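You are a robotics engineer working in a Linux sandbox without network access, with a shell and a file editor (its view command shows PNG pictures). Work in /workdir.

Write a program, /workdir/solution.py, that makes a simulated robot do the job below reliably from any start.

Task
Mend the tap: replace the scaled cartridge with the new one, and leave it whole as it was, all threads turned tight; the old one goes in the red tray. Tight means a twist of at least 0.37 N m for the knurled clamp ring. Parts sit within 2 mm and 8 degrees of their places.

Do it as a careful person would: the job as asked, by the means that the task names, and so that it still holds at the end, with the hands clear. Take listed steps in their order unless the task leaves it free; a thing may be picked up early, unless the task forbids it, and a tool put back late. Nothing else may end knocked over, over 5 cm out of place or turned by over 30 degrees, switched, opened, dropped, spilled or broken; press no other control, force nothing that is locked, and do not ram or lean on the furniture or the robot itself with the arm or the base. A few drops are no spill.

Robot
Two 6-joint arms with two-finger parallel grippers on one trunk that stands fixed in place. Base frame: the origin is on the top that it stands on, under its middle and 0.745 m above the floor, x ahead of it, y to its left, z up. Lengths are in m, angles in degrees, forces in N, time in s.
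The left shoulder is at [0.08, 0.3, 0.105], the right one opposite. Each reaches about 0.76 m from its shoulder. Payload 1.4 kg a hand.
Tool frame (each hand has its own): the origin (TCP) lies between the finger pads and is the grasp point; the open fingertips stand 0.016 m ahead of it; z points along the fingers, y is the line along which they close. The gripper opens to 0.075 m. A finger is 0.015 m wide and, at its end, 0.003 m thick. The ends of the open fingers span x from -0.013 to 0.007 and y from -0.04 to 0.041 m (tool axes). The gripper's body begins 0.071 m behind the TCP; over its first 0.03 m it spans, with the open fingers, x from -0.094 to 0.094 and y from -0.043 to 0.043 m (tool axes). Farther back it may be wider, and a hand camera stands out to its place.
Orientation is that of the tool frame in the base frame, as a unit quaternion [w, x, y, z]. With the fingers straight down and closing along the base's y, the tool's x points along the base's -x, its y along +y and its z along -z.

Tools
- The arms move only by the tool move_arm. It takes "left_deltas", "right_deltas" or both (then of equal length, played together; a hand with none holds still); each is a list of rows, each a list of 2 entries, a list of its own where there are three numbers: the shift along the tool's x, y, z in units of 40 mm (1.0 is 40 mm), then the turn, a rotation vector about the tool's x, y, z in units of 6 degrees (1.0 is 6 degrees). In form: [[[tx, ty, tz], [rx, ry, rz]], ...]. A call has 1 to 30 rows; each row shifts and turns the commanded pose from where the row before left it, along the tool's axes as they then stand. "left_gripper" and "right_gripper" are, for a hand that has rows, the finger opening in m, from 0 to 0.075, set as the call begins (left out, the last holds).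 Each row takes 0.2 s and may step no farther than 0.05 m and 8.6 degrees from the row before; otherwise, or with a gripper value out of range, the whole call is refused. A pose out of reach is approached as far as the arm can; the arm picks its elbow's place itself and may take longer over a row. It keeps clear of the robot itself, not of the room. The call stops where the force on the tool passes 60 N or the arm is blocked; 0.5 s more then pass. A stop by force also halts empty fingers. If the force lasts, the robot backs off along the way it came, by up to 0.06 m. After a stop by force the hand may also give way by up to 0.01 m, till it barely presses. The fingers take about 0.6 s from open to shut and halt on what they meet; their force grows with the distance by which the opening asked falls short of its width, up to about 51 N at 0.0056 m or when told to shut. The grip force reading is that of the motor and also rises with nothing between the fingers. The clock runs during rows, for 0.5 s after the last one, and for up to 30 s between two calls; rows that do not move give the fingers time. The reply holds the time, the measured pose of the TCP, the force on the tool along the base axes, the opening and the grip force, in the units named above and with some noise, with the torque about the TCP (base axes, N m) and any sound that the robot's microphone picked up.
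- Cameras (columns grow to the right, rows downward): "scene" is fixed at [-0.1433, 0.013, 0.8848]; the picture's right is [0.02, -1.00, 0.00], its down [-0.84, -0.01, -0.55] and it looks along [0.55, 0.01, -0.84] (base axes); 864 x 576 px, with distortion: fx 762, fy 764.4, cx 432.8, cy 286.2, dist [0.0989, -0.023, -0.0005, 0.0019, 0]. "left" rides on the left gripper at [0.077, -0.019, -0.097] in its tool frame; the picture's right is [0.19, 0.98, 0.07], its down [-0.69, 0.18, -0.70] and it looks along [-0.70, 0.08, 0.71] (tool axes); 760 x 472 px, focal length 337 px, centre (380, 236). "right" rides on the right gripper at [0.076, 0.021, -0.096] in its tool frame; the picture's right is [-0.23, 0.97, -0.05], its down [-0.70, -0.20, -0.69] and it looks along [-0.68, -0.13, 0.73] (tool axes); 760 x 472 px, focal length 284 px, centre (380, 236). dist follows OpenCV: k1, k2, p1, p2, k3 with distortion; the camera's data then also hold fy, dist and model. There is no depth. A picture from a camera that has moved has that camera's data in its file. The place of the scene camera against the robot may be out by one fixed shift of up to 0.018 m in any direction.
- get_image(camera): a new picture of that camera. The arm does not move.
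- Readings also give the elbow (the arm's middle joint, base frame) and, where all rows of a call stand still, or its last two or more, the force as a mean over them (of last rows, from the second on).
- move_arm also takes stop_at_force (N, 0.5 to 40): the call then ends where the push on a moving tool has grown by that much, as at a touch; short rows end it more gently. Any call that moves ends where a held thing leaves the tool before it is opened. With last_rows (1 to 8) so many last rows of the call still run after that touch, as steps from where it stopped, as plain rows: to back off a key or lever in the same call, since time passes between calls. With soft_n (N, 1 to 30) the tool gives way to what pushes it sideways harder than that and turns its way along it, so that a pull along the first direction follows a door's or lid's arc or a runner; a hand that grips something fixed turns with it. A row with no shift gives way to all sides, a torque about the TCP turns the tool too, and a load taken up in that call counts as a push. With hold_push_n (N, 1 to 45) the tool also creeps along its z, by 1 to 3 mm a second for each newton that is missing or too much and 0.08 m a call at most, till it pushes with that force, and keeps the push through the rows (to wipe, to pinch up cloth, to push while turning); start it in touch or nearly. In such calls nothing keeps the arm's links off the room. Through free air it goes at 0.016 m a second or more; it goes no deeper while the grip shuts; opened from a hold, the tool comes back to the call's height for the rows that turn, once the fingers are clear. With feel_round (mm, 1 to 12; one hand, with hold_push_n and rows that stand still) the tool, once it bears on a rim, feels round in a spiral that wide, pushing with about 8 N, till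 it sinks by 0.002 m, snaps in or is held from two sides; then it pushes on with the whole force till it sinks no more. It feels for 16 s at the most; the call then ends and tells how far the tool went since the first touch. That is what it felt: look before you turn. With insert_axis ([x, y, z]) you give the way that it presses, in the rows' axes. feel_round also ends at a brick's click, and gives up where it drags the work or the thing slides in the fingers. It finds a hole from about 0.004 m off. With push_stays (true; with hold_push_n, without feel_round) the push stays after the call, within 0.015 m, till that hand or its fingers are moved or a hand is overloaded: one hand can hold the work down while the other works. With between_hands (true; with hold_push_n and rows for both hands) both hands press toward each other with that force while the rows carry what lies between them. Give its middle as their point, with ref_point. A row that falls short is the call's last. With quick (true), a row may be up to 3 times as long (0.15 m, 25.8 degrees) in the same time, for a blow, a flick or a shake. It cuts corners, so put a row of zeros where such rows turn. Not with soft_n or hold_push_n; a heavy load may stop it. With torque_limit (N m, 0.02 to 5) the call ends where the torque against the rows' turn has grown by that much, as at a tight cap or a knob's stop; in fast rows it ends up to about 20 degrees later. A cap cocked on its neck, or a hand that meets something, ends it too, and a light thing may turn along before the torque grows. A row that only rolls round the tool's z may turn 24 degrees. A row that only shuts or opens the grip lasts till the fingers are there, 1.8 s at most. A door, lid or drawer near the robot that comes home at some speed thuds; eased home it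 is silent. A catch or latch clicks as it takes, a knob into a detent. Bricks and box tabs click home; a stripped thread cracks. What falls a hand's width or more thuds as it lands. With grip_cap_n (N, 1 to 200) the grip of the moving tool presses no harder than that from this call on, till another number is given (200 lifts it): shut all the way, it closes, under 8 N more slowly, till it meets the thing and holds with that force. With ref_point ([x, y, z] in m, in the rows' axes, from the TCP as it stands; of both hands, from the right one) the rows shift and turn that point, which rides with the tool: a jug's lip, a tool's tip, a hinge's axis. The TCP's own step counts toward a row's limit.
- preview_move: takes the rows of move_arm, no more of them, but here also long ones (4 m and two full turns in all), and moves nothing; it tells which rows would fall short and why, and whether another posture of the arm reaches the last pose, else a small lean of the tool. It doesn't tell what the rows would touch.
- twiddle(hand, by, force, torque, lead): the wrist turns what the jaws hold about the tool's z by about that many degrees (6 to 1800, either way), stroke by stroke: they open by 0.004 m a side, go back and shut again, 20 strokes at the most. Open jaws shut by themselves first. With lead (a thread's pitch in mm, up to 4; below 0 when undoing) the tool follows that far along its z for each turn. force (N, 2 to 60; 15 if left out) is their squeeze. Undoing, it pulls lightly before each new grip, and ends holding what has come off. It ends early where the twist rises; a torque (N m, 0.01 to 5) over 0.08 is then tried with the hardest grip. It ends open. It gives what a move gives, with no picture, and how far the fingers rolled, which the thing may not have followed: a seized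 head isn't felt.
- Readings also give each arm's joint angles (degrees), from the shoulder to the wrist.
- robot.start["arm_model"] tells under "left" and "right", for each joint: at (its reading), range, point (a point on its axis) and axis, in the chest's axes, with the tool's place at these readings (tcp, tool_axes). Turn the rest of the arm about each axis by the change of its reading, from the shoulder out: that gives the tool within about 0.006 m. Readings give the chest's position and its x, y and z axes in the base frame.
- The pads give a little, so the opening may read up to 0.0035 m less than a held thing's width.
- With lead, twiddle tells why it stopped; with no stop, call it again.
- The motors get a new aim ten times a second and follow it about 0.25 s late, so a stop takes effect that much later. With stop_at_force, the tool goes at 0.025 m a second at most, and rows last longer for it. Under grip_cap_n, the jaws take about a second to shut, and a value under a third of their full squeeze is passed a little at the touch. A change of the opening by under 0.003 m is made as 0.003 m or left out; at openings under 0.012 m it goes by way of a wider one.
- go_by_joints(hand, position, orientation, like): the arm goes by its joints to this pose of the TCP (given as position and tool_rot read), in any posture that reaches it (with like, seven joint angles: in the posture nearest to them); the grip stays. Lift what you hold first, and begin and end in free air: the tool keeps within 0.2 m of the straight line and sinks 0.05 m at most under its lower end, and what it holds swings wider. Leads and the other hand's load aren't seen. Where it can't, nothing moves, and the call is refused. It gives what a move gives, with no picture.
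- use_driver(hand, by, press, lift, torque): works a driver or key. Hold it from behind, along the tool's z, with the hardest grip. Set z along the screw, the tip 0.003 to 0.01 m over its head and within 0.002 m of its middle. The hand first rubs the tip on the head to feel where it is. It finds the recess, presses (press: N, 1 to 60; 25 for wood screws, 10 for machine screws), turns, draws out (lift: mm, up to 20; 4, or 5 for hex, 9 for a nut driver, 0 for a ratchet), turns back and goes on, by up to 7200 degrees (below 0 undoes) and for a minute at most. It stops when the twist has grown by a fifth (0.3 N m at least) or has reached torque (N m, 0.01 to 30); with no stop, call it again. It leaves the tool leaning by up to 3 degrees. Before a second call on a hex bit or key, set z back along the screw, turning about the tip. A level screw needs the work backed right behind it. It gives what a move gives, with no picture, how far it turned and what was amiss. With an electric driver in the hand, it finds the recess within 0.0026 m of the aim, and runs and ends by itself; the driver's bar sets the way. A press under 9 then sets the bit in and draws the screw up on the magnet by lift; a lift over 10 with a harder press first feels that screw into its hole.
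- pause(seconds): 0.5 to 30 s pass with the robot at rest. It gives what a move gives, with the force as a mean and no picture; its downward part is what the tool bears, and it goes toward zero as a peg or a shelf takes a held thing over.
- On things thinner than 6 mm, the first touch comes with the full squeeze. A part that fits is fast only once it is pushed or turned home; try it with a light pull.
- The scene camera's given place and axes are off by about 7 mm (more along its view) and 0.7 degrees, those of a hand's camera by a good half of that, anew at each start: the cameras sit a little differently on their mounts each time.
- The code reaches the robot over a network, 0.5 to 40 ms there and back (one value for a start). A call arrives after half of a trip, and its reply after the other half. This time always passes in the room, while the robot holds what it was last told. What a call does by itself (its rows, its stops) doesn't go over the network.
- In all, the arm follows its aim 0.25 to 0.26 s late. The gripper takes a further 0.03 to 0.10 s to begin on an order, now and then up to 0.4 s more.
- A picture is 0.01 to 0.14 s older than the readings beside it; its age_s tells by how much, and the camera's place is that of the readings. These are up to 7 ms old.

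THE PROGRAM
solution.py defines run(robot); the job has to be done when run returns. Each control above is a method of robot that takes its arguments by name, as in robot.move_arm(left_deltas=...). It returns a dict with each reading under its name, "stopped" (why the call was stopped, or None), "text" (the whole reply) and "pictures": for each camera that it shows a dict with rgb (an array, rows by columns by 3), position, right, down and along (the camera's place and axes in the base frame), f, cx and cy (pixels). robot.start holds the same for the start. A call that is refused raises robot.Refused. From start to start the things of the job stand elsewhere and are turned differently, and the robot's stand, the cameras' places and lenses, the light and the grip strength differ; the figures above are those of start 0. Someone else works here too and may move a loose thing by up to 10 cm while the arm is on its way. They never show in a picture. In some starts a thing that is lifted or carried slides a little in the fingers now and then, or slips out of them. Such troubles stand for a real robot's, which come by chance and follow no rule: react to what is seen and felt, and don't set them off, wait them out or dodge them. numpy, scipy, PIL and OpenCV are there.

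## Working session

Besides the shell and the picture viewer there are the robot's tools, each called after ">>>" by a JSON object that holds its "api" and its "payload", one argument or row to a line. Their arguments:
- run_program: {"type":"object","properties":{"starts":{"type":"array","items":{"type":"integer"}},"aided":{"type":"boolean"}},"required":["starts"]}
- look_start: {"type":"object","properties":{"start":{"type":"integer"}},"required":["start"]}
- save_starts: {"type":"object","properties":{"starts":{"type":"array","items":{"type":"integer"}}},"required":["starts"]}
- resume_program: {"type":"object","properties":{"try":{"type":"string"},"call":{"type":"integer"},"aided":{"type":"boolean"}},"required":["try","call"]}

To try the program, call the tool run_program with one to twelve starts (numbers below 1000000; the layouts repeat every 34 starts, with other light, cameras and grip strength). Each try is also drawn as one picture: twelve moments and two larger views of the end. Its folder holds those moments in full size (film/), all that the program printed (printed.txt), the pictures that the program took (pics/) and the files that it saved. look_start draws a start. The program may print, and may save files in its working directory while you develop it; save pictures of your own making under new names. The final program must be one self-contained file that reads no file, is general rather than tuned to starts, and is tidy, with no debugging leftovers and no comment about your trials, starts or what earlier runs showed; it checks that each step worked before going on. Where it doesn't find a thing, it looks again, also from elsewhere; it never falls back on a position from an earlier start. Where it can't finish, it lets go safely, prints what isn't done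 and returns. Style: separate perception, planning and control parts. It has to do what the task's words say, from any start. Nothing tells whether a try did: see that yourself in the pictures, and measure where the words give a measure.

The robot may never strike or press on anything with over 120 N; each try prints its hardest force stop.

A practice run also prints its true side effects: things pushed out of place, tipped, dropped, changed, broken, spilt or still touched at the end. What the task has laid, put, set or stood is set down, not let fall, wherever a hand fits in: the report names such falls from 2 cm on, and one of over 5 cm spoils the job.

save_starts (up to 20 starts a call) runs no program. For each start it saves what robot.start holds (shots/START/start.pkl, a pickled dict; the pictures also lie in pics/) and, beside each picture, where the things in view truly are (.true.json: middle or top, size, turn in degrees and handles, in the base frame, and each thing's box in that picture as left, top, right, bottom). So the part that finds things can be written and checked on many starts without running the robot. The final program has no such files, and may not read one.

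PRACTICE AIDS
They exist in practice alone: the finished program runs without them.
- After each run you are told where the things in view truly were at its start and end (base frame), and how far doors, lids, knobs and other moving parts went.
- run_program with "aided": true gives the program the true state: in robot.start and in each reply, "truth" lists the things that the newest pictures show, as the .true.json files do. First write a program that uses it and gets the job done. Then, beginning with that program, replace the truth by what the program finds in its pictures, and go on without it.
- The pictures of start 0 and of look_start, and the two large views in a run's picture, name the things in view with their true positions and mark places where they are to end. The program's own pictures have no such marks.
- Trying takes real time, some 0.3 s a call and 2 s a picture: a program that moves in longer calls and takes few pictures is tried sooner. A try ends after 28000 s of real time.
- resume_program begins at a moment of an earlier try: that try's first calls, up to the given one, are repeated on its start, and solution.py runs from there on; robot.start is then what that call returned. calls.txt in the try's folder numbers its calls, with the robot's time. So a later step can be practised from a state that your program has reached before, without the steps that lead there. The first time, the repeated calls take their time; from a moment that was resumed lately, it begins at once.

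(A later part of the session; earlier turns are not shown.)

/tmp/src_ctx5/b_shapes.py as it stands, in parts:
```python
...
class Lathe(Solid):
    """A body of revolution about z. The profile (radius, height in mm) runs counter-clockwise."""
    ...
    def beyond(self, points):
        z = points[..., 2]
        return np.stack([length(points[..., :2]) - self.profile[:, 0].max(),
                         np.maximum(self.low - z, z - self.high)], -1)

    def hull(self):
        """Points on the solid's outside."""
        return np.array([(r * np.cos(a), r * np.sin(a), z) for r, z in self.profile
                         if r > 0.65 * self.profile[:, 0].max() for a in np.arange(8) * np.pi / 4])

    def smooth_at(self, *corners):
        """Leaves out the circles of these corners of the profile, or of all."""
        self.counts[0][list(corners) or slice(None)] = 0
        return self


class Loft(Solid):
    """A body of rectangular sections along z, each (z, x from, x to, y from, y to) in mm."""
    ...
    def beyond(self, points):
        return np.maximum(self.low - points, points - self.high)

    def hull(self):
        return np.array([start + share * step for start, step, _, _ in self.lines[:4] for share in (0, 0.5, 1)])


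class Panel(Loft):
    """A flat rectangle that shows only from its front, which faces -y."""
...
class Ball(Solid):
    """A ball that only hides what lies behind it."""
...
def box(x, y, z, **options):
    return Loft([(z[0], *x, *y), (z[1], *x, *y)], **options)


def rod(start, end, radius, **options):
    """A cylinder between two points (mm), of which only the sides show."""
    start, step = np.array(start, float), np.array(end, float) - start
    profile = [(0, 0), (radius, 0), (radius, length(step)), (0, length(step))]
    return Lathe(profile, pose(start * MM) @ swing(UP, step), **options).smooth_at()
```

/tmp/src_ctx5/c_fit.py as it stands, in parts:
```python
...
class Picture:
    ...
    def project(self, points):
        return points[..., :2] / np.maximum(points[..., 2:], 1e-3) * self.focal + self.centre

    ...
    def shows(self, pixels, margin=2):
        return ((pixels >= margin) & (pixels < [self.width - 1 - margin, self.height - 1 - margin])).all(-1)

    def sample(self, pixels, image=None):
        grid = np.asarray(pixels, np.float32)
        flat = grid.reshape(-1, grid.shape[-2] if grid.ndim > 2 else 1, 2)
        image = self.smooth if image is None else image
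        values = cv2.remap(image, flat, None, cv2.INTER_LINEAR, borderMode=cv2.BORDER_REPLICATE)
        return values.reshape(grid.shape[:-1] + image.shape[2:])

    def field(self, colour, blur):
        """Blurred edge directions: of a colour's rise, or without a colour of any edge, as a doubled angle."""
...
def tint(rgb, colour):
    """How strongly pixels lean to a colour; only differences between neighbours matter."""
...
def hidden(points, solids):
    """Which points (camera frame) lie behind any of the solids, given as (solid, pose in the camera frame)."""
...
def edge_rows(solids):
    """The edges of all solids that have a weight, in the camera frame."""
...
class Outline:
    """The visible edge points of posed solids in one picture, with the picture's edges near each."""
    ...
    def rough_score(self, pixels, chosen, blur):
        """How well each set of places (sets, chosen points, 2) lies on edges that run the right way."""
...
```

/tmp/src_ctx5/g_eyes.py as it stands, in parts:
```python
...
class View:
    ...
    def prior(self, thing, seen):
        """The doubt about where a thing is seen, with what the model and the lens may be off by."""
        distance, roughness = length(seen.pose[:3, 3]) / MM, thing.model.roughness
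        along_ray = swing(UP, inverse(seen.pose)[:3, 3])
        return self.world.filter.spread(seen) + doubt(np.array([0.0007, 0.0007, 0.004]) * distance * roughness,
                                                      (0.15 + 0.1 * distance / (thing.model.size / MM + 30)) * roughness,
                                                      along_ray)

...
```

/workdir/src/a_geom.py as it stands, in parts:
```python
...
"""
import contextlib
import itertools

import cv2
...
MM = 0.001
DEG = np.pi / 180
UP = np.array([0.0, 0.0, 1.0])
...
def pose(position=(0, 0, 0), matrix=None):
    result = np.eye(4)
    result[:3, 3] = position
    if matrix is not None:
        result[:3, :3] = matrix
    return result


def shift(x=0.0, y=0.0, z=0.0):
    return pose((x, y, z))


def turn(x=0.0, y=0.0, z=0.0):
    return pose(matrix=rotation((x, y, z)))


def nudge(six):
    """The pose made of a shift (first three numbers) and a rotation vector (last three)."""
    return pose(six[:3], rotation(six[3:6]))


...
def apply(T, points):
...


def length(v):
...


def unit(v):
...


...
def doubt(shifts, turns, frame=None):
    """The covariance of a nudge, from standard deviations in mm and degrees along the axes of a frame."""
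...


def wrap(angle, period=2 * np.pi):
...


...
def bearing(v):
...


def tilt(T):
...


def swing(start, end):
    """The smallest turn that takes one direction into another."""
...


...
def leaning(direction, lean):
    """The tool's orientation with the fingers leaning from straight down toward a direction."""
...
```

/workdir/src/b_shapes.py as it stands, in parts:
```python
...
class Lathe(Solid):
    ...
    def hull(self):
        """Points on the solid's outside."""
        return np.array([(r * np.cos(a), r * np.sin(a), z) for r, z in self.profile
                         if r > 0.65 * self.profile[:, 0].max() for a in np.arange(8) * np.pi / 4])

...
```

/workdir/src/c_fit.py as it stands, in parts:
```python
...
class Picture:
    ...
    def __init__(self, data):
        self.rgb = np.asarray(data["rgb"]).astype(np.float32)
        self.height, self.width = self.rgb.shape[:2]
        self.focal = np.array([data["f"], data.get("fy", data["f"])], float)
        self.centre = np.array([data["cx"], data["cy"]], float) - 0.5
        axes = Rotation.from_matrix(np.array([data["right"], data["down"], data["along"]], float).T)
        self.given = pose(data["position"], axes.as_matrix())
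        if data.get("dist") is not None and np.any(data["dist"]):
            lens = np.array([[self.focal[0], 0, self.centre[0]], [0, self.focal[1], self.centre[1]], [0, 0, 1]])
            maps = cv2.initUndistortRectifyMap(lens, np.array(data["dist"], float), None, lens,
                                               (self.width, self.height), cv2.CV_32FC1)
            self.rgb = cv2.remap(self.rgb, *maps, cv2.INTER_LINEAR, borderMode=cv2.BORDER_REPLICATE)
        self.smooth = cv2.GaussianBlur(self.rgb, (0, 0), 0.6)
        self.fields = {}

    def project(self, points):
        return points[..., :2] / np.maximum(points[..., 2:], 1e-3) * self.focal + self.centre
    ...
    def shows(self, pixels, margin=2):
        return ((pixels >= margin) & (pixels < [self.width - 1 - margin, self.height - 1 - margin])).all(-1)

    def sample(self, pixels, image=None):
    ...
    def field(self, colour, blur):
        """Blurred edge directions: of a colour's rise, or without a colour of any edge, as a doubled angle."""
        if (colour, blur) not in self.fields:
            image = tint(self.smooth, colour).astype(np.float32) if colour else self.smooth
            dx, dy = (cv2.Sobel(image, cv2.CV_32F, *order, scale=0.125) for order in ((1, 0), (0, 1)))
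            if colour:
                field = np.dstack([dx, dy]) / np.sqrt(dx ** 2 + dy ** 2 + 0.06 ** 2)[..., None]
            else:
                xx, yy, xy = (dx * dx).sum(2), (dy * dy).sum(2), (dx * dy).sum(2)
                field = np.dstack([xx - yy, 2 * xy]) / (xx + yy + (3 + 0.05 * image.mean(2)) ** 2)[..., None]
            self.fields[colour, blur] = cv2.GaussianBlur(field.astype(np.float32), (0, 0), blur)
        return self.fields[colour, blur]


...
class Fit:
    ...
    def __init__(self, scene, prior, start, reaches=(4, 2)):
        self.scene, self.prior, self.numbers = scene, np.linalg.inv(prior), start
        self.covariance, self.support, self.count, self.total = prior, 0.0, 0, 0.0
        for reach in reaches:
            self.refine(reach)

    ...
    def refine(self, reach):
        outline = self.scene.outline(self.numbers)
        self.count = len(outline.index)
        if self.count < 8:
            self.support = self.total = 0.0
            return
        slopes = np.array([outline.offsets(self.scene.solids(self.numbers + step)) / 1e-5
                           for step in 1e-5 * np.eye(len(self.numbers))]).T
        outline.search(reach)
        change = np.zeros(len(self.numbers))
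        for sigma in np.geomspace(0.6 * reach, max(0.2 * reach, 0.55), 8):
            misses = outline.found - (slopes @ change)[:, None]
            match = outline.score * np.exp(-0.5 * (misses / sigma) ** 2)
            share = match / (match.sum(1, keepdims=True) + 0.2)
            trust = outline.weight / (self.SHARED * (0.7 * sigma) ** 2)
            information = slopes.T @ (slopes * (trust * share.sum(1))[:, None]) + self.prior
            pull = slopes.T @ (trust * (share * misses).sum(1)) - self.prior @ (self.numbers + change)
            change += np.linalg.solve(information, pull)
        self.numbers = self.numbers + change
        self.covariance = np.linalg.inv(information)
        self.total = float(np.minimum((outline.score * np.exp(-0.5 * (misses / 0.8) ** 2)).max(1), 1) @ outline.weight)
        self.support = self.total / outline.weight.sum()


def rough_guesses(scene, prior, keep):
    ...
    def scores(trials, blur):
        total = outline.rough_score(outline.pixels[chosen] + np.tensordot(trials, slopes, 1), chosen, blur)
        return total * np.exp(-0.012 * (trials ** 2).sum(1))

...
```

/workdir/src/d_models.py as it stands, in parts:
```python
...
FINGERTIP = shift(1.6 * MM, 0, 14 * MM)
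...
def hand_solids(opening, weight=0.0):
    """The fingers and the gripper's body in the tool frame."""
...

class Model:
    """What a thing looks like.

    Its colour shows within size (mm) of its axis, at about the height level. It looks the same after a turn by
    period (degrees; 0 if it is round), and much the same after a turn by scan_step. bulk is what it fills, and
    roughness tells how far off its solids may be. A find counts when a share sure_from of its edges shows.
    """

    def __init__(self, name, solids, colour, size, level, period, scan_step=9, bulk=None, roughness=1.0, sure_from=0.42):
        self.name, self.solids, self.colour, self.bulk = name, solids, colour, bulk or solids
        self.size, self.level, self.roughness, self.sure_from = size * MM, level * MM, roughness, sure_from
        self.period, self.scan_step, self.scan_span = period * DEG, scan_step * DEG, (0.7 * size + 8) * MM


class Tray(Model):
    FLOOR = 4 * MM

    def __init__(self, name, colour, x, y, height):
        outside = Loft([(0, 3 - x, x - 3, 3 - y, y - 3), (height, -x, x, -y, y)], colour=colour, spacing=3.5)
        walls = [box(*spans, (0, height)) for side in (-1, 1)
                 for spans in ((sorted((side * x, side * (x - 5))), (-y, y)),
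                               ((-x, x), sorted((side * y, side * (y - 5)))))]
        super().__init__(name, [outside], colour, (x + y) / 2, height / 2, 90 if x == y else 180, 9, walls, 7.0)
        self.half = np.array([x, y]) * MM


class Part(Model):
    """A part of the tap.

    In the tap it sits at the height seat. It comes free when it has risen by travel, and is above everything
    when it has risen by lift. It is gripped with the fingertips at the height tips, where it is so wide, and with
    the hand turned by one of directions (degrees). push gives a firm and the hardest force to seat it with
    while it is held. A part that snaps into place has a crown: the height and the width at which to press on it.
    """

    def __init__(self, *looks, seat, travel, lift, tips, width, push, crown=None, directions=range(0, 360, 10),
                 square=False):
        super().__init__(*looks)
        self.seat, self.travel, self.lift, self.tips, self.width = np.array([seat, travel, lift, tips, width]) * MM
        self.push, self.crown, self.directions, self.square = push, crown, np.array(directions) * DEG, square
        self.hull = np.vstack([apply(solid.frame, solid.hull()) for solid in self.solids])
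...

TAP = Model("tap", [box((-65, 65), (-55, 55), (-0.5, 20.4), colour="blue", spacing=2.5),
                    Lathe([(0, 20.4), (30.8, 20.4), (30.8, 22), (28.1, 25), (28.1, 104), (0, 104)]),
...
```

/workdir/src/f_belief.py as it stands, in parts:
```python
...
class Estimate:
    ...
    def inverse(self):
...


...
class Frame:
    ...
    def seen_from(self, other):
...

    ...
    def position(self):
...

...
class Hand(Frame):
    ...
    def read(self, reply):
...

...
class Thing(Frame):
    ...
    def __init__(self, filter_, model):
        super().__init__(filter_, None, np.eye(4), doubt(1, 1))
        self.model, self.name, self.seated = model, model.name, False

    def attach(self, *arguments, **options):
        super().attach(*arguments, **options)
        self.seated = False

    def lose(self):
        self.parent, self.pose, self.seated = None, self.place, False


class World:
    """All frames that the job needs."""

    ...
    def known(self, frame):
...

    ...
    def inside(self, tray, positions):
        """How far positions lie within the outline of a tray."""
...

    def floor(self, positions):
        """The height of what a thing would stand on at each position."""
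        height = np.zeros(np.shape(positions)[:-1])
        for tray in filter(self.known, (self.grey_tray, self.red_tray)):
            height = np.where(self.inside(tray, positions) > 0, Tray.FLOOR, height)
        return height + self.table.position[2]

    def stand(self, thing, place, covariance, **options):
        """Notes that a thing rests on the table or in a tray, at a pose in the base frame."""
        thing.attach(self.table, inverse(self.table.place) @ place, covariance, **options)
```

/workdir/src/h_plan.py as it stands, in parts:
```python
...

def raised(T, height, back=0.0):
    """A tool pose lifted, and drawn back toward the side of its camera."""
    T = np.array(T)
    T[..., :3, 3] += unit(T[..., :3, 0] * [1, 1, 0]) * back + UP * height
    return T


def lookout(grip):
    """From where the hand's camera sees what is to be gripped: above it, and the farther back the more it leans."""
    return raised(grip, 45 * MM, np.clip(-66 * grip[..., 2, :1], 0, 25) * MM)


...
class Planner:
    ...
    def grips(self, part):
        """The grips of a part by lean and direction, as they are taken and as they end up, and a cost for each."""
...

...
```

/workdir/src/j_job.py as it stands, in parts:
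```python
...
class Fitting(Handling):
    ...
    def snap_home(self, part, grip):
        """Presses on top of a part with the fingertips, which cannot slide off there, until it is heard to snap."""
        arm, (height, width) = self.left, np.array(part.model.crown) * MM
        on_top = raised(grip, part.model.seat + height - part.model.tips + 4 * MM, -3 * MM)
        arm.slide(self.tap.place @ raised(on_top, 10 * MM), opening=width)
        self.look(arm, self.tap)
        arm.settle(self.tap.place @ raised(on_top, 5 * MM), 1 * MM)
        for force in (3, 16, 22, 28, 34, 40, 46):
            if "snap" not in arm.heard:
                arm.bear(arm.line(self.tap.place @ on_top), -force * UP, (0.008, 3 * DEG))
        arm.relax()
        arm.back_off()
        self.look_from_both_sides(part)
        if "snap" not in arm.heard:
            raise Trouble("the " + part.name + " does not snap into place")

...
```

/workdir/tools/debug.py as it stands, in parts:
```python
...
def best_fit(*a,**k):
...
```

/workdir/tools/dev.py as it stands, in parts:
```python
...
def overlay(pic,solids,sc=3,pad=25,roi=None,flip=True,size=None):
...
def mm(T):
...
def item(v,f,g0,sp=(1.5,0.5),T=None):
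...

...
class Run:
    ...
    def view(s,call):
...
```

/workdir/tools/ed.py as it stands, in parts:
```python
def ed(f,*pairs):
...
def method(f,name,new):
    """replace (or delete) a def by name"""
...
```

```bash
cd /workdir && cat > /tmp/e.py <<'E'
exec(open('tools/ed.py').read())
# ---------- shapes / models ----------
ed('b','''for a in np.arange(8) * np.pi / 4])''','''for a in np.arange(12) * np.pi / 6])''')
s=open('src/d_models.py').read()
s=s[:s.index('class Model:')]+'''class Model:
    """What a thing looks like.

    A clue is a patch that gives it away: a colour (None for many edges), a radius and a middle. The thing looks
    the same after a turn by period (degrees; 0 if it is round). bulk is what it fills, and roughness tells how
    far off its solids may be. A find counts when a share sure_from of its edges shows.
    """

    def __init__(self, name, solids, clues, period, bulk=None, roughness=1.0, sure_from=0.42):
        self.name, self.solids, self.bulk = name, solids, bulk or solids
        self.clues = [(colour, radius * MM, np.array(middle) * MM) for colour, radius, middle in clues]
        _, self.size, self.middle = self.clues[0]
        self.period, self.roughness, self.sure_from = period * DEG, roughness, sure_from
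        self.hull = np.vstack([apply(solid.frame, solid.hull()) for solid in solids])

    def attitudes(self):
        """The orientations in which it is searched for."""
        return [turn(z=angle) for angle in np.arange(0, self.period, 7.5 * DEG)]

    def lowest(self, place):
        return apply(place, self.hull)[:, 2].min()


class Tray(Model):
    FLOOR = 4 * MM

    def __init__(self, name, colour, x, y, height):
        outside = Loft([(0, 3 - x, x - 3, 3 - y, y - 3), (height, -x, x, -y, y)], colour=colour, spacing=3.5)
        walls = [box(*spans, (0, height)) for side in (-1, 1)
                 for spans in ((sorted((side * x, side * (x - 5))), (-y, y)),
                               ((-x, x), sorted((side * y, side * (y - 5)))))]
        super().__init__(name, [outside], [(colour, (x + y) / 2, (0, 0, height / 2))], 90 if x == y else 180,
                         walls, roughness=7.0, sure_from=0.5)
        self.half = np.array([x, y]) * MM


class Part(Model):
    """A part of the tap.

    In the tap it sits at the height seat. It comes free when it has risen by travel, and is above everything
    when it has risen by lift. It is gripped with the fingertips at the height tips, where it is so wide, and with
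    the hand turned by one of directions (degrees). push gives a firm and the hardest force to seat it with
    while it is held. A part that snaps into place has a crown: the height and the width at which to press on it.

    After a fall it may lie in one of lies (degrees about x and y), and is then taken by one of its makeshift
    grips. Tilted by up to righting (degrees), it comes upright by itself.
    """

    def __init__(self, *looks, seat, travel, lift, tips, width, push, lies, makeshift, righting, crown=None,
                 directions=range(0, 360, 10), square=False, roll_axis=None):
        super().__init__(*looks)
        self.seat, self.travel, self.lift, self.tips, self.width = np.array([seat, travel, lift, tips, width]) * MM
        self.push, self.crown, self.directions, self.square = push, crown, np.array(directions) * DEG, square
        self.lies, self.makeshift, self.righting, self.roll_axis = lies, makeshift, righting * DEG, roll_axis

    def attitudes(self):
        result = []
        for pitch, roll in [(0, 0), *self.lies]:
            lie = turn(x=pitch * DEG) @ turn(y=roll * DEG)
            count = 30 if self.period else 1 + round(17 * np.sin(tilt(lie)))
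            result += [turn(z=2 * np.pi * k / count) @ lie for k in range(count)]
        return result

    def squared(self, direction):
        """The direction of a grip once the fingers have turned the part to lie flat against them."""
        return direction - self.square * wrap(direction, np.pi / 2)

    def grip(self, direction, lean):
        """The tool's pose in the part's frame."""
        return turn(z=direction) @ shift(0.5 * MM, 0, self.tips) @ leaning(0, lean) @ inverse(FINGERTIP)


def grips_at(frame, width, directions=range(0, 360, 12), leans=range(-180, 180, 6)):
    """Tool poses with the fingertips at the origin of a frame, and how wide the thing is there."""
    leaned = np.array([leaning(0, lean * DEG) @ inverse(FINGERTIP) for lean in leans])
    return np.vstack([frame @ turn(z=direction * DEG) @ leaned for direction in directions]), width * MM


def cartridge(name, colour):
    solids = [Lathe([(0, 0), (17.6, 0), (17.6, 36.1), (12, 36.1), (12, 47.3), (0, 47.9)], colour=colour),
              box((-4.55, 4.55), (-4.55, 4.55), (47.9, 67.6), spacing=1.0),
              box((-3.3, 3.3), (-21.1, -17.2), (22.5, 34), colour=colour, spacing=1.0)]
    return Part(name, solids, [(colour, 20, (0, 0, 25))], 360,
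                seat=86, travel=34.1, lift=34.1, tips=55.5, width=8.3, push=(20, 40), square=True,
                directions=[flat + askew for flat in range(0, 360, 90) for askew in (0, -15, 15)],
                lies=[(25, 0), (68, 0), (90, 0), (112, 0)], makeshift=[grips_at(shift(z=22 * MM), 36)], righting=22)


PLATE_TOP = 20.4 * MM
THREAD_LENGTH, THREAD_LEAD = 4.5 * MM, 1.5 * MM / (2 * np.pi)
HANDLE = shift(0, -52 * MM, 24.9 * MM) @ turn(x=-8.8 * DEG)
ANY_TILT = [(angle, 0) for angle in range(30, 181, 30)]

TAP = Model("tap", [box((-65, 65), (-55, 55), (0, 20.4), colour="blue", spacing=2.5),
                    Lathe([(0, 20.4), (30.8, 20.4), (30.8, 22), (28.1, 25), (28.1, 104), (0, 104)]),
                    Lathe([(18.35, 104), (21.1, 104), (21.1, 120.1), (18.35, 120.1)]).smooth_at(0),
                    rod((0, -20, 57.6), (0, -106, 79.1), 10.2),
                    rod((0, -106, 79.1), (0, -118.5, 77.6), 10.2),
                    rod((0, -106, 79), (0, -106.1, 56), 9, weight=0)], [("blue", 60, (0, 0, 15))], 360)
GREY_TRAY = Tray("grey tray", "blue", 100, 120, 12)
RED_TRAY = Tray("red tray", "red", 65, 65, 28)
LEAFLET = Model("leaflet", [Panel(x, z, shift(y=-74 * MM) @ turn(x=-30 * DEG)) for x, z in (
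    ((-210, 210), (0, 297)), ((-201, 0), (7, 136)), ((0, 201), (136, 265)), ((-101, 101), (7, 265)))],
                [(None, 120, (0, 0, 128))], 360, roughness=3.0, sure_from=0.33)
OLD_CARTRIDGE = cartridge("old cartridge", None)
NEW_CARTRIDGE = cartridge("new cartridge", "blue")
RING = Part("clamp ring",
            [Lathe([(21.3, 0), (24.9, 0), (24.9, 16.4), (12.6, 16.4), (12.6, 11.2), (21.3, 11.2)]).smooth_at(5)],
            [("brass", 25, (0, 0, 10)), (None, 25, (0, 0, 10))], 0,
            seat=110, travel=12.3, lift=44, tips=6.5, width=49, push=(4, 4),
            lies=ANY_TILT, makeshift=[grips_at(shift(z=8 * MM), 49)], righting=42)
DOME = Part("dome",
            [Lathe([(26, 0), (28.05, 0), (28.05, 23.3), (25.2, 28.3), (19, 31.5), (13.2, 33), (13.2, 31), (26, 24)])
             .smooth_at(7)],
            [(None, 28, (0, 0, 18))], 0,
            seat=104, travel=23.4, lift=50, tips=8.5, width=55.4, push=(20, 20), crown=(31.5, 34),
            lies=ANY_TILT, makeshift=[grips_at(shift(z=13 * MM), 55.4)], righting=42)
LEVER = Part("lever",
             [Lathe([(0, 0), (19.07, 0), (19.07, 23.4), (0, 23.4)]),
              Loft([(17, -8.9, 8.9, 17, 21.9), (85.8, -8.9, 8.9, 27.7, 32.5)], turn(x=90 * DEG)),
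              Lathe([(0, 23.4), (8.8, 23.4), (8.8, 32.7), (5.3, 34.7), (0, 34.7)], colour="red")],
             [(None, 30, (0, -20, 18)), ("red", 9, (0, 0, 30))], 360,
             seat=140.5, travel=13.4, lift=13.4, tips=8.5, width=37, push=(20, 20), crown=(23.4, 25),
             directions=(70, 80, 90, 100, 110),
             lies=[(20, 0), (-20, 0), (0, 35), (0, -35), (7, 90), (7, -90), (8, 138), (8, -138), (2, 180)],
             makeshift=[grips_at(HANDLE @ turn(y=side * 90 * DEG), width, (90, 270), range(-6, 46, 6))
                        for side, width in enumerate((17.8, 4.9, 17.8, 4.9))], righting=40, roll_axis=(0, 1, 0))
'''
open('src/d_models.py','w').write(s)
ed('d','(-55, 55), (0, 20.4)','(-55, 55), (-0.5, 20.4)')
# ---------- belief ----------
ed('f','''        self.model, self.name, self.seated = model, model.name, False

    def attach''','''        self.model, self.name, self.seated = model, model.name, False
        self.makeshift = None  # the width at which it is gripped, if that is not by its proper grip

    @property
    def width(self):
        return self.makeshift or self.model.width

    @property
    def middle(self):
        return apply(self.place, self.model.middle)

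    def attach''','''        for tray in filter(self.known, (self.grey_tray, self.red_tray)):
            height = np.where(self.inside(tray, positions) > 0, Tray.FLOOR, height)
''','''        for tray in filter(self.known, (self.grey_tray, self.red_tray)):
            height = np.where(self.inside(tray, positions) > 0, Tray.FLOOR, height)
        if self.known(self.tap):
            beside_plate = TAP.solids[0].beyond(apply(inverse(self.tap.place), positions))[..., :2].max(-1)
            height = np.where(beside_plate < 0, PLATE_TOP, height)
''','''    def stand(self, thing''','''    def resting(self, part, place):
        """A pose, raised or lowered until the part rests on what is under it."""
        return shift(z=self.floor(place[:3, 3]) - part.model.lowest(place)) @ place

    def is_on_tap(self, position):
        x, y, z = apply(inverse(self.tap.place), position)
        return self.known(self.tap) and np.hypot(x, y) < 0.02 and z > 0.07

    def stand(self, thing''')
# ---------- eyes ----------
method('g','screens','''
    def others(self, thing):
        """The solids of everything else that is known, with their poses in the camera frame."""
        from_base, members = inverse(self.camera.place), self.world.members(thing)
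        solids = [(solid, from_base @ other.place) for other in self.world.things
                  if other not in members and self.world.known(other) for solid in other.model.bulk]
        for hand in self.world.hands:
            solids += [(solid, from_base @ hand.place) for solid in hand_solids(hand.opening)]
            balls = list(zip(*hand.balls()))
            balls = balls[:len(hand.bulk.trunk)] if hand.camera is self.camera else balls
            solids += [(Ball(middle, radius), from_base) for middle, radius in balls if radius > 10 * MM]
        return solids

    def screens(self, thing, T, spare=0.05):
        """The solids that may hide a thing which is at T in the camera frame."""
        def cone(solid, place):
            middle = apply(place @ solid.frame, solid.centre)
            return unit(middle), np.arcsin(min(solid.radius / length(middle), 1))

        rays, widths = map(np.array, zip(*(cone(solid, T @ own) for solid, own in self.shape(thing))))
        return [screen for screen, (ray, width) in ((screen, cone(*screen)) for screen in self.others(thing))
                if (np.arccos(np.clip(rays @ ray, -1, 1)) < widths + width + spare).any()]
''')
method('g','hints','''
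    def hints(self, thing, clue, near, radius, dismissed, count=4):
        """Positions on the table where the picture has a patch like the clue that no known thing explains."""
        (colour, size, middle), cell = clue, 4 * MM
        x, y = np.meshgrid(np.arange(0.0, 0.72, cell), np.arange(-0.5, 0.76, cell), indexing="ij")
        grid = np.dstack([x, y, 0 * x + self.world.table.position[2]])
        distance = length((grid - near)[..., :2])
        if isinstance(thing.model, Part):
            grid[..., 2] = self.world.floor(grid)
        points = apply(inverse(self.camera.place), grid + UP * middle[2])
        pixels = self.picture.project(points)
        shown = self.picture.shows(pixels) & (points[..., 2] > 0.03) & (distance < radius + size + 0.1)
        if isinstance(thing.model, Part):
            height = self.camera.position[2] - grid[shown][:, 2:] - 2 * MM
            shown[shown] = ~hidden(points[shown] * height / (height - middle[2] + 2 * MM), self.others(thing))
            shown = ndimage.binary_erosion(shown, iterations=1 if colour else 3)
        if colour:
            value = tint(self.picture.sample(pixels), colour)
        else:
            value = length(self.picture.sample(pixels, self.picture.field(None, 1.5)))

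        def blurred(image, radius):
            return cv2.GaussianBlur((image * shown).astype(np.float32), (0, 0), radius / cell)

        around = blurred(value, size + 0.04) / (blurred(1.0, size + 0.04) + 1e-3)
        contrast = blurred(value - around, 0.55 * size) / np.sqrt(blurred(1.0, 0.55 * size) + 0.05)
        peaks = (contrast == ndimage.maximum_filter(contrast, int(1.5 * size / cell) + 3)) & (contrast > 0.015)
        peaks &= np.all([distance < radius, *(length((grid - spot)[..., :2]) > 1.2 * size for spot in dismissed)], 0)
        return list(grid[peaks][np.argsort(-(contrast * np.exp(-2 * (distance / radius) ** 2))[peaks])[:count]])
''')
method('g','scan','''
    def scan(self, thing, clue, hint, attitudes):
        """For each attitude, the pose around a hint at which the thing's outline lies best on edges, with its score."""
        (_, size, middle), from_base, eye = clue, inverse(self.camera.place), self.camera.position
        ray, span = hint + UP * middle[2] - eye, 0.7 * size + 8 * MM
        pixel = length(ray) / self.picture.focal[0]
        steps = np.linspace(-span, span, int(np.clip(span / pixel / 1.4, 7, 25)))
        blur = max(2.0, round((steps[1] - steps[0]) / pixel * 0.7))
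        moves = np.array([(x, y, 0) for x in steps for y in steps])
        shape, screens, found = self.shape(thing), self.screens(thing, from_base @ pose(hint)), []
        for attitude in attitudes:
            place = attitude @ pose(-middle)
            place = pose(eye + ray * (hint[2] - thing.model.lowest(place) - eye[2]) / ray[2]) @ place
            outline = Outline(self.picture, [(solid, from_base @ place @ own) for solid, own in shape], screens)
            chosen = np.arange(len(outline.index))[::len(outline.index) // 130 + 1]
            if len(outline.index) >= self.ENOUGH_POINTS:
                points = outline.points[chosen] + (moves @ from_base[:3, :3].T)[:, None]
                scores = outline.rough_score(self.picture.project(points), chosen, blur) * blur / (len(chosen) + 20)
                found.append((scores.max(), pose(moves[scores.argmax()]) @ place))
        return sorted(found, key=lambda item: -item[0])

    def judge(self, thing, guess):
        """Fits a thing around a guess. Gives how sure that find is, and its pose in the base frame."""
        standing = tilt(guess) < DEG and not self.world.is_on_tap(guess[:3, 3])
        self.world.stand(thing, guess, doubt((4, 4, 1.5), (0.3, 0.3, 6)) if standing else doubt(6, 10))
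        seen = thing.seen_from(self.camera)
        near_ray = doubt((4, 4, 40), 20, swing(UP, inverse(seen.pose)[:3, 3]))
        scene = self.scene(thing, seen.pose)
        fit = best_fit(scene, inverse(inverse(self.prior(thing, seen)) + inverse(near_ray)), 2)
        whole = sum(len(rows) for rows in edge_rows(scene.solids(fit.numbers))) * 0.25
        sureness = fit.support * min(1, fit.count / whole) ** 0.5
        if standing:
            return sureness, guess @ turn(z=fit.numbers[5])
        return 0.93 * sureness, guess @ nudge(fit.numbers)
''')
method('g','search','''
    def search(self, thing, near, radius, dismissed=(), upright=False):
        """Looks for a thing around a position, or with no radius right there. Gives the surest find."""
        model, world, before = thing.model, self.world, thing.place
        if radius:
            leads = [(clue, hint) for clue in model.clues for hint in self.hints(thing, clue, near, radius, dismissed)]
        else:
            leads = [(model.clues[0], near)]
        if isinstance(model, Part) and not upright and length((world.tap.position - near)[:2]) < radius:
            leads += [(model.clues[0], world.tap.position + UP * (model.seat + 0.7 * model.travel))
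                      for _ in range(not any(map(world.is_on_tap, dismissed)))]
        finds = [(0.0, before)]
        for level, each, most in ((True, 2, 4), (False, 6, 10))[:2 - upright]:
            attitudes = [attitude for attitude in model.attitudes() if (tilt(attitude) < DEG) == level]
            guesses = [guess for lead in leads for guess in self.scan(thing, *lead, attitudes)[:each]]
            finds += [self.judge(thing, guess) for _, guess in sorted(guesses, key=lambda item: -item[0])[:most]]
        thing.parent, thing.pose = None, before
        return max(finds, key=lambda find: find[0])
''')
ed('h','''def raised(T, height, back=0.0):
    """A tool pose lifted, and drawn back toward the side of its camera."""
    T = np.array(T)
    T[..., :3, 3] += unit(T[..., :3, 0] * [1, 1, 0]) * back + UP * height
    return T
''','''def raised(T, height):
    return shift(z=height) @ T


def drawn(T, height, back=0.0):
    """A tool pose drawn out of a grip: upward in the plane of the fingers, and back toward the camera's side."""
    T = np.array(T)
    upward = unit(UP - T[..., :3, 1] * T[..., 2, 1:2])
    T[..., :3, 3] += upward * height + np.cross(upward, T[..., :3, 1]) * back
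    return T
''','''    return raised(grip, 45 * MM, np.clip''','''    return drawn(grip, 45 * MM, np.clip''')
ed('j','on_top = raised(grip, part.model.seat','on_top = drawn(grip, part.model.seat')
E
python3 /tmp/e.py; cat tools/t_find.py; cat > /tmp/a.py <<'E'
exec(open('/workdir/tools/dev.py').read())
ims=[]
for name,th,calls in (('025_start8','ring',(129,132,136)),('025_start12','lever',(43,46,50)),('025_start1','lever',(451,454))):
    r=Run(name)
    for c in calls:
        v=r.view(c); w=r.w; t=getattr(w,th); t0=time.time()
        s,T=v.search(t,t.position,0.3); print(name,c,r.looks[c]['cam'],'%.2f'%s,mm(T)[:3],'tilt %.0f'%(tilt(T)/DEG),'%.1fs'%(time.time()-t0))
        im=overlay(v.picture,[(x,inverse(v.camera.place)@T) for x in t.model.solids],size=380,flip=v.camera.parent is not None)
        ims.append(np.pad(im,((0,381-im.shape[0]),(0,381-im.shape[1]),(0,0))))
cv2.imwrite('/tmp/m.png',np.vstack([np.hstack(ims[:4]),np.hstack(ims[4:])]))
E
export OMP_NUM_THREADS=1 OPENBLAS_NUM_THREADS=1; python3 /tmp/a.py
```

```text
exec(open('/workdir/tools/dev.py').read())
for s in eval(sys.argv[1]):
    st=start(s); W=World(st); T=truth(s); out=[]; t0=time.time()
    v=View(W,'scene',st['pictures']['scene'])
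    for th,n in ((W.tap,'spare basin mixer'),(W.grey_tray,'grey spares tray'),(W.red_tray,'red tray'),(W.new,'new cartridge')):
        sure,P=v.search(th)
        if P is None or n not in T: out.append('%.2f none'%sure); continue
        E=inverse(true_pose(T[n]))@P; d=length(E[:2,3])*1000; a=wrap(heading(E),th.model.period)/DEG
        ok=d<40 and (abs(a)<8 or th is W.new)
        out.append('%.2f %3.0f %4.0f%s'%(sure,d,a,' ' if ok else '!'))
        if ok: W.stand(th,P,doubt((20,20,1),(0.3,0.3,6))); v.follow(th)
    print(s,' | '.join(out),'%.1fs'%(time.time()-t0),flush=True)
025_start8 129 scene 0.74 [460.24 386.83  26.97] tilt 137 4.3s
025_start8 132 left 0.79 [345.46 183.15  28.38] tilt 145 4.6s
025_start8 136 left 0.71 [443.68 245.61  25.02] tilt 148 4.7s
025_start12 43 scene 0.46 [477.75 142.88  14.8 ] tilt 91 15.7s
025_start12 46 left 0.48 [475.89 139.2   13.34] tilt 88 16.3s
025_start12 50 right 0.44 [305.5  215.63  40.17] tilt 138 16.6s
025_start1 451 scene 0.44 [250.94 345.25   8.07] tilt 32 12.3s
025_start1 454 left 0.59 [307.94 317.59  -2.96] tilt 0 17.1s
```

View /tmp/m.png

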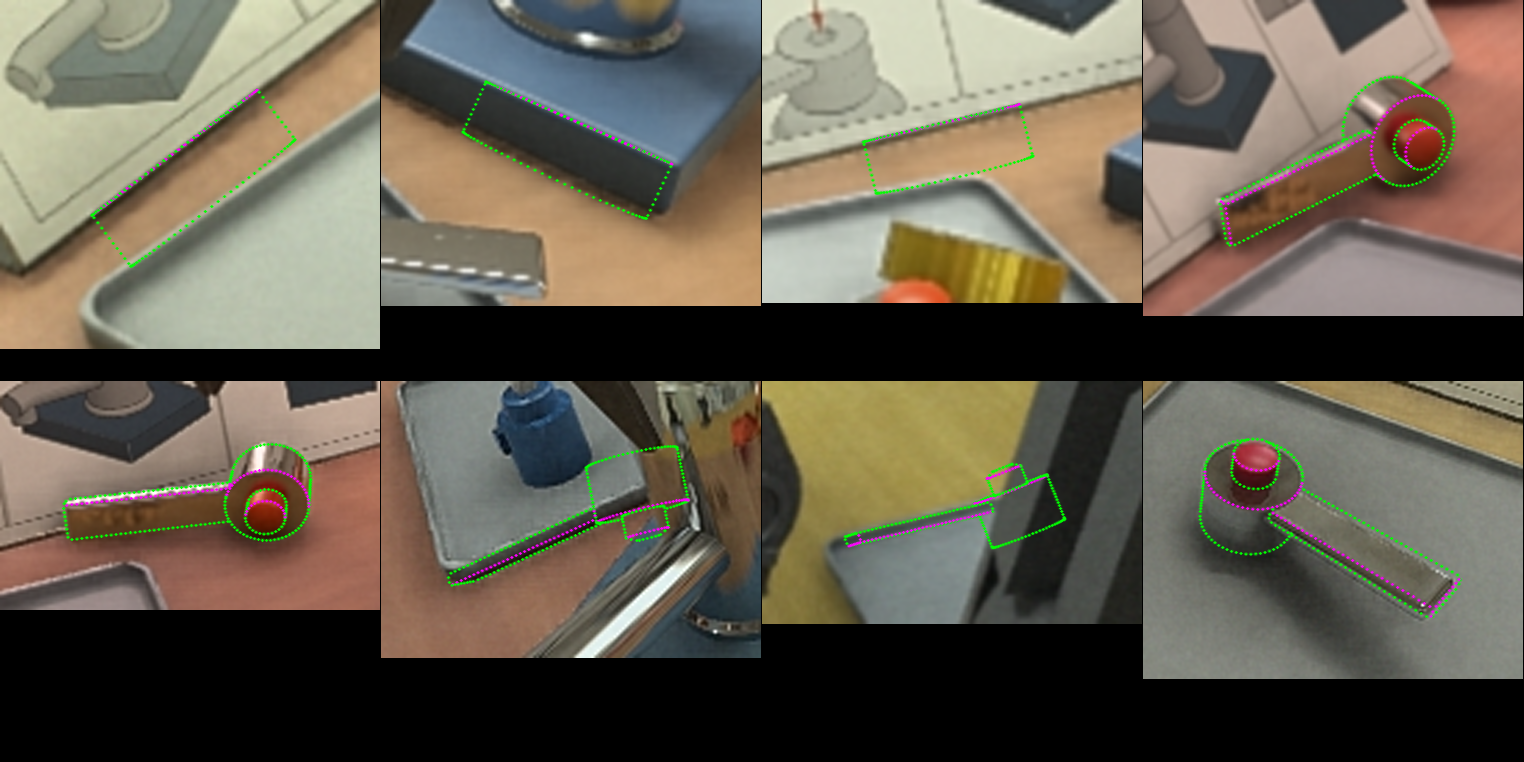

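```bash
cd /workdir && cat > /tmp/e.py <<'E'
exec(open('tools/ed.py').read())
ed('a','import contextlib\n','import contextlib\nimport copy\n')
ed('c','''        self.fields = {}

    def project''','''        self.fields, self.mask = {}, np.ones((self.height, self.width), np.uint8)

    def without(self, points, radii):
        """The same picture, with the balls around some points (camera frame) left out of account."""
        other = copy.copy(self)
        other.fields, other.mask = {}, self.mask.copy()
        for pixel, depth, radius in zip(self.project(points), points[:, 2], radii):
            if depth > 2 * radius:
                cv2.circle(other.mask, np.round(pixel).astype(int), round(radius / depth * self.focal[0]) + 1, 0, -1)
        return other

    def project''','''        return ((pixels >= margin) & (pixels < [self.width - 1 - margin, self.height - 1 - margin])).all(-1)
''','''        inside = ((pixels >= margin) & (pixels < [self.width - 1 - margin, self.height - 1 - margin])).all(-1)
        columns, rows = np.moveaxis(pixels * inside[..., None] + 0.5, -1, 0).astype(int)
        return inside & (self.mask[rows, columns] > 0)
''','''cv2.GaussianBlur(field.astype(np.float32), (0, 0), blur)''','''cv2.GaussianBlur(np.float32(field * self.mask[..., None]), (0, 0), blur)''')
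ed('g','''    def hints(self''','''    def unexplained(self, thing):
        """The same view, without the arms and without the edges of the known things other than this one."""
        from_base, view = inverse(self.camera.place), copy.copy(self)
        balls = [(apply(T, solid.centre), solid.radius + 6 * MM) for solid, T in self.others(thing)
                 if isinstance(solid, Ball)]
        for other in filter(self.world.known, self.world.things):
            if other not in self.world.members(thing):
                outline = Outline(self.picture, [(solid, from_base @ other.place) for solid in other.model.solids])
                balls += [(point, min(1.3 * other.model.roughness, 5.5) * MM) for point in outline.points]
        view.picture = self.picture.without(*map(np.array, zip(*balls)))
        return view

    def hints(self''','''ndimage.binary_erosion(shown, iterations=1 if colour else 3)''','''ndimage.binary_erosion(shown)''')
E
python3 /tmp/e.py; sed -i 's/s,T=v.search(t/s,T=v.unexplained(t).search(t/' /tmp/a.py;  export OMP_NUM_THREADS=1 OPENBLAS_NUM_THREADS=1; python3 /tmp/a.py
```

```text
025_start8 129 scene 0.74 [365.2  211.69  21.6 ] tilt 145 4.1s
025_start8 132 left 0.79 [357.92 190.18  29.57] tilt 145 4.3s
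025_start8 136 left 0.71 [333.17 190.3   12.14] tilt 36 4.2s
025_start12 43 scene 0.51 [470.6  154.94  19.33] tilt 82 15.0s
025_start12 46 left 0.30 [514.3    2.47  -1.2 ] tilt 0 15.6s
025_start12 50 right 0.33 [319.36 132.45 176.87] tilt 101 16.4s
025_start1 451 scene 0.57 [116.89 170.09  -6.96] tilt 0 10.0s
025_start1 454 left 0.59 [307.94 317.59  -2.96] tilt 0 17.4s
```

View /tmp/m.png

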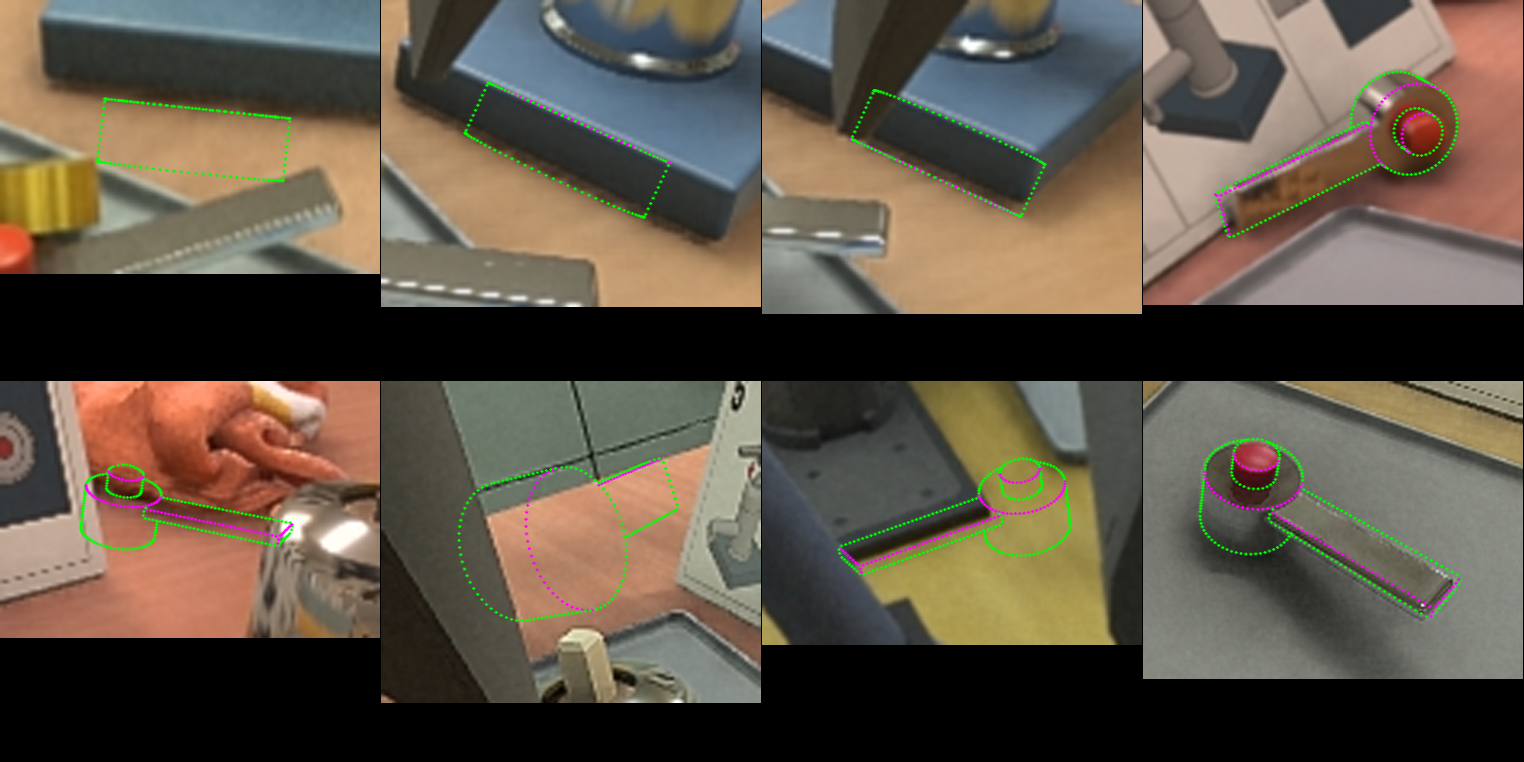

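```bash
cd /workdir && cat > /tmp/e.py <<'E'
exec(open('tools/ed.py').read())
method('c','rough_score','''
    def rough_scores(self, pixels, chosen, blur):
        """How well places of the chosen points (sets, points, 2) lie on edges that run the right way."""
        nx, ny = self.normal[chosen].T
        field = self.picture.sample(pixels, self.picture.field(None, blur))
        score = field[..., 0] * (nx ** 2 - ny ** 2) + field[..., 1] * 2 * nx * ny
        colours = np.array([solid.colour or "" for solid in self.drawn])[self.owner[chosen]]
        for colour in set(colours) - {""}:
            rows = np.flatnonzero((colours == colour) & self.rim[chosen])
            if len(rows):
                field = self.picture.sample(pixels[:, rows], self.picture.field(colour, blur))
                score[:, rows] = 0.4 * score[:, rows] - 1.2 * (field[..., 0] * nx[rows] + field[..., 1] * ny[rows])
        return score * self.weight[chosen] * self.picture.shows(pixels)

    def all_round(self, scores, chosen=slice(None)):
        """A mean of the points' scores that is high only if every side of every solid has its share."""
        sides = self.owner[chosen] * 8 + np.round(bearing(self.normal[chosen]) / (np.pi / 4)) % 8
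        members = sides[:, None] == np.unique(sides)
        means = np.maximum(scores @ members / members.sum(0), 0)
        return np.exp(np.average(np.log(means + 0.08), -1, np.sqrt(members.sum(0)))) - 0.08
''')
ed('c','''outline.rough_score(outline.pixels[chosen] + np.tensordot(trials, slopes, 1), chosen, blur)
''','''outline.rough_scores(outline.pixels[chosen] + np.tensordot(trials, slopes, 1), chosen, blur).sum(1)
''','''        self.total = float(np.minimum((outline.score * np.exp(-0.5 * (misses / 0.8) ** 2)).max(1), 1) @ outline.weight)
        self.support = self.total / outline.weight.sum()
''','''        matches = np.minimum((outline.score * np.exp(-0.5 * (misses / 0.8) ** 2)).max(1), 1)
        self.total = float(matches @ outline.weight)
        self.support, self.all_round = self.total / outline.weight.sum(), outline.all_round(matches)
''','''            self.support = self.total = 0.0''','''            self.support = self.all_round = self.total = 0.0''',
'''        self.covariance, self.support, self.count, self.total = prior, 0.0, 0, 0.0
''','''        self.covariance, self.count, self.total, self.support, self.all_round = prior, 0, 0.0, 0.0, 0.0
''')
ed('g','''                scores = outline.rough_score(self.picture.project(points), chosen, blur) * blur / (len(chosen) + 20)
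                found.append((scores.max(), pose''','''                scores = outline.all_round(outline.rough_scores(self.picture.project(points), chosen, blur) * blur, chosen)
                found.append((scores.max() * len(chosen) / (len(chosen) + 20), pose''','sureness = fit.support * min','sureness = fit.all_round * min',
'min(1.3 * other.model.roughness, 5.5)','min(1 + other.model.roughness, 5.5)')
E
python3 /tmp/e.py; sed -i 's/t0=time.time()$/t0=time.time(); [v.follow(o) for o in w.things if o.parent is w.table]/' /tmp/a.py;  export OMP_NUM_THREADS=1 OPENBLAS_NUM_THREADS=1; python3 /tmp/a.py
```

```text
025_start8 129 scene 0.57 [384.82 271.56  10.02] tilt 35 5.3s
025_start8 132 left 0.55 [398.45 258.59  19.38] tilt 147 5.3s
025_start8 136 left 0.69 [396.82 259.68  20.94] tilt 146 5.1s
025_start12 43 scene 0.43 [470.55 154.46  18.87] tilt 82 15.8s
025_start12 46 left 0.39 [476.13 142.51  16.01] tilt 89 16.1s
025_start12 50 right 0.24 [494.17 -58.99  35.01] tilt 138 16.8s
025_start1 451 scene 0.20 [227.36 363.67  28.  ] tilt 166 11.1s
025_start1 454 left 0.60 [306.95 317.56  -2.99] tilt 0 18.1s
```

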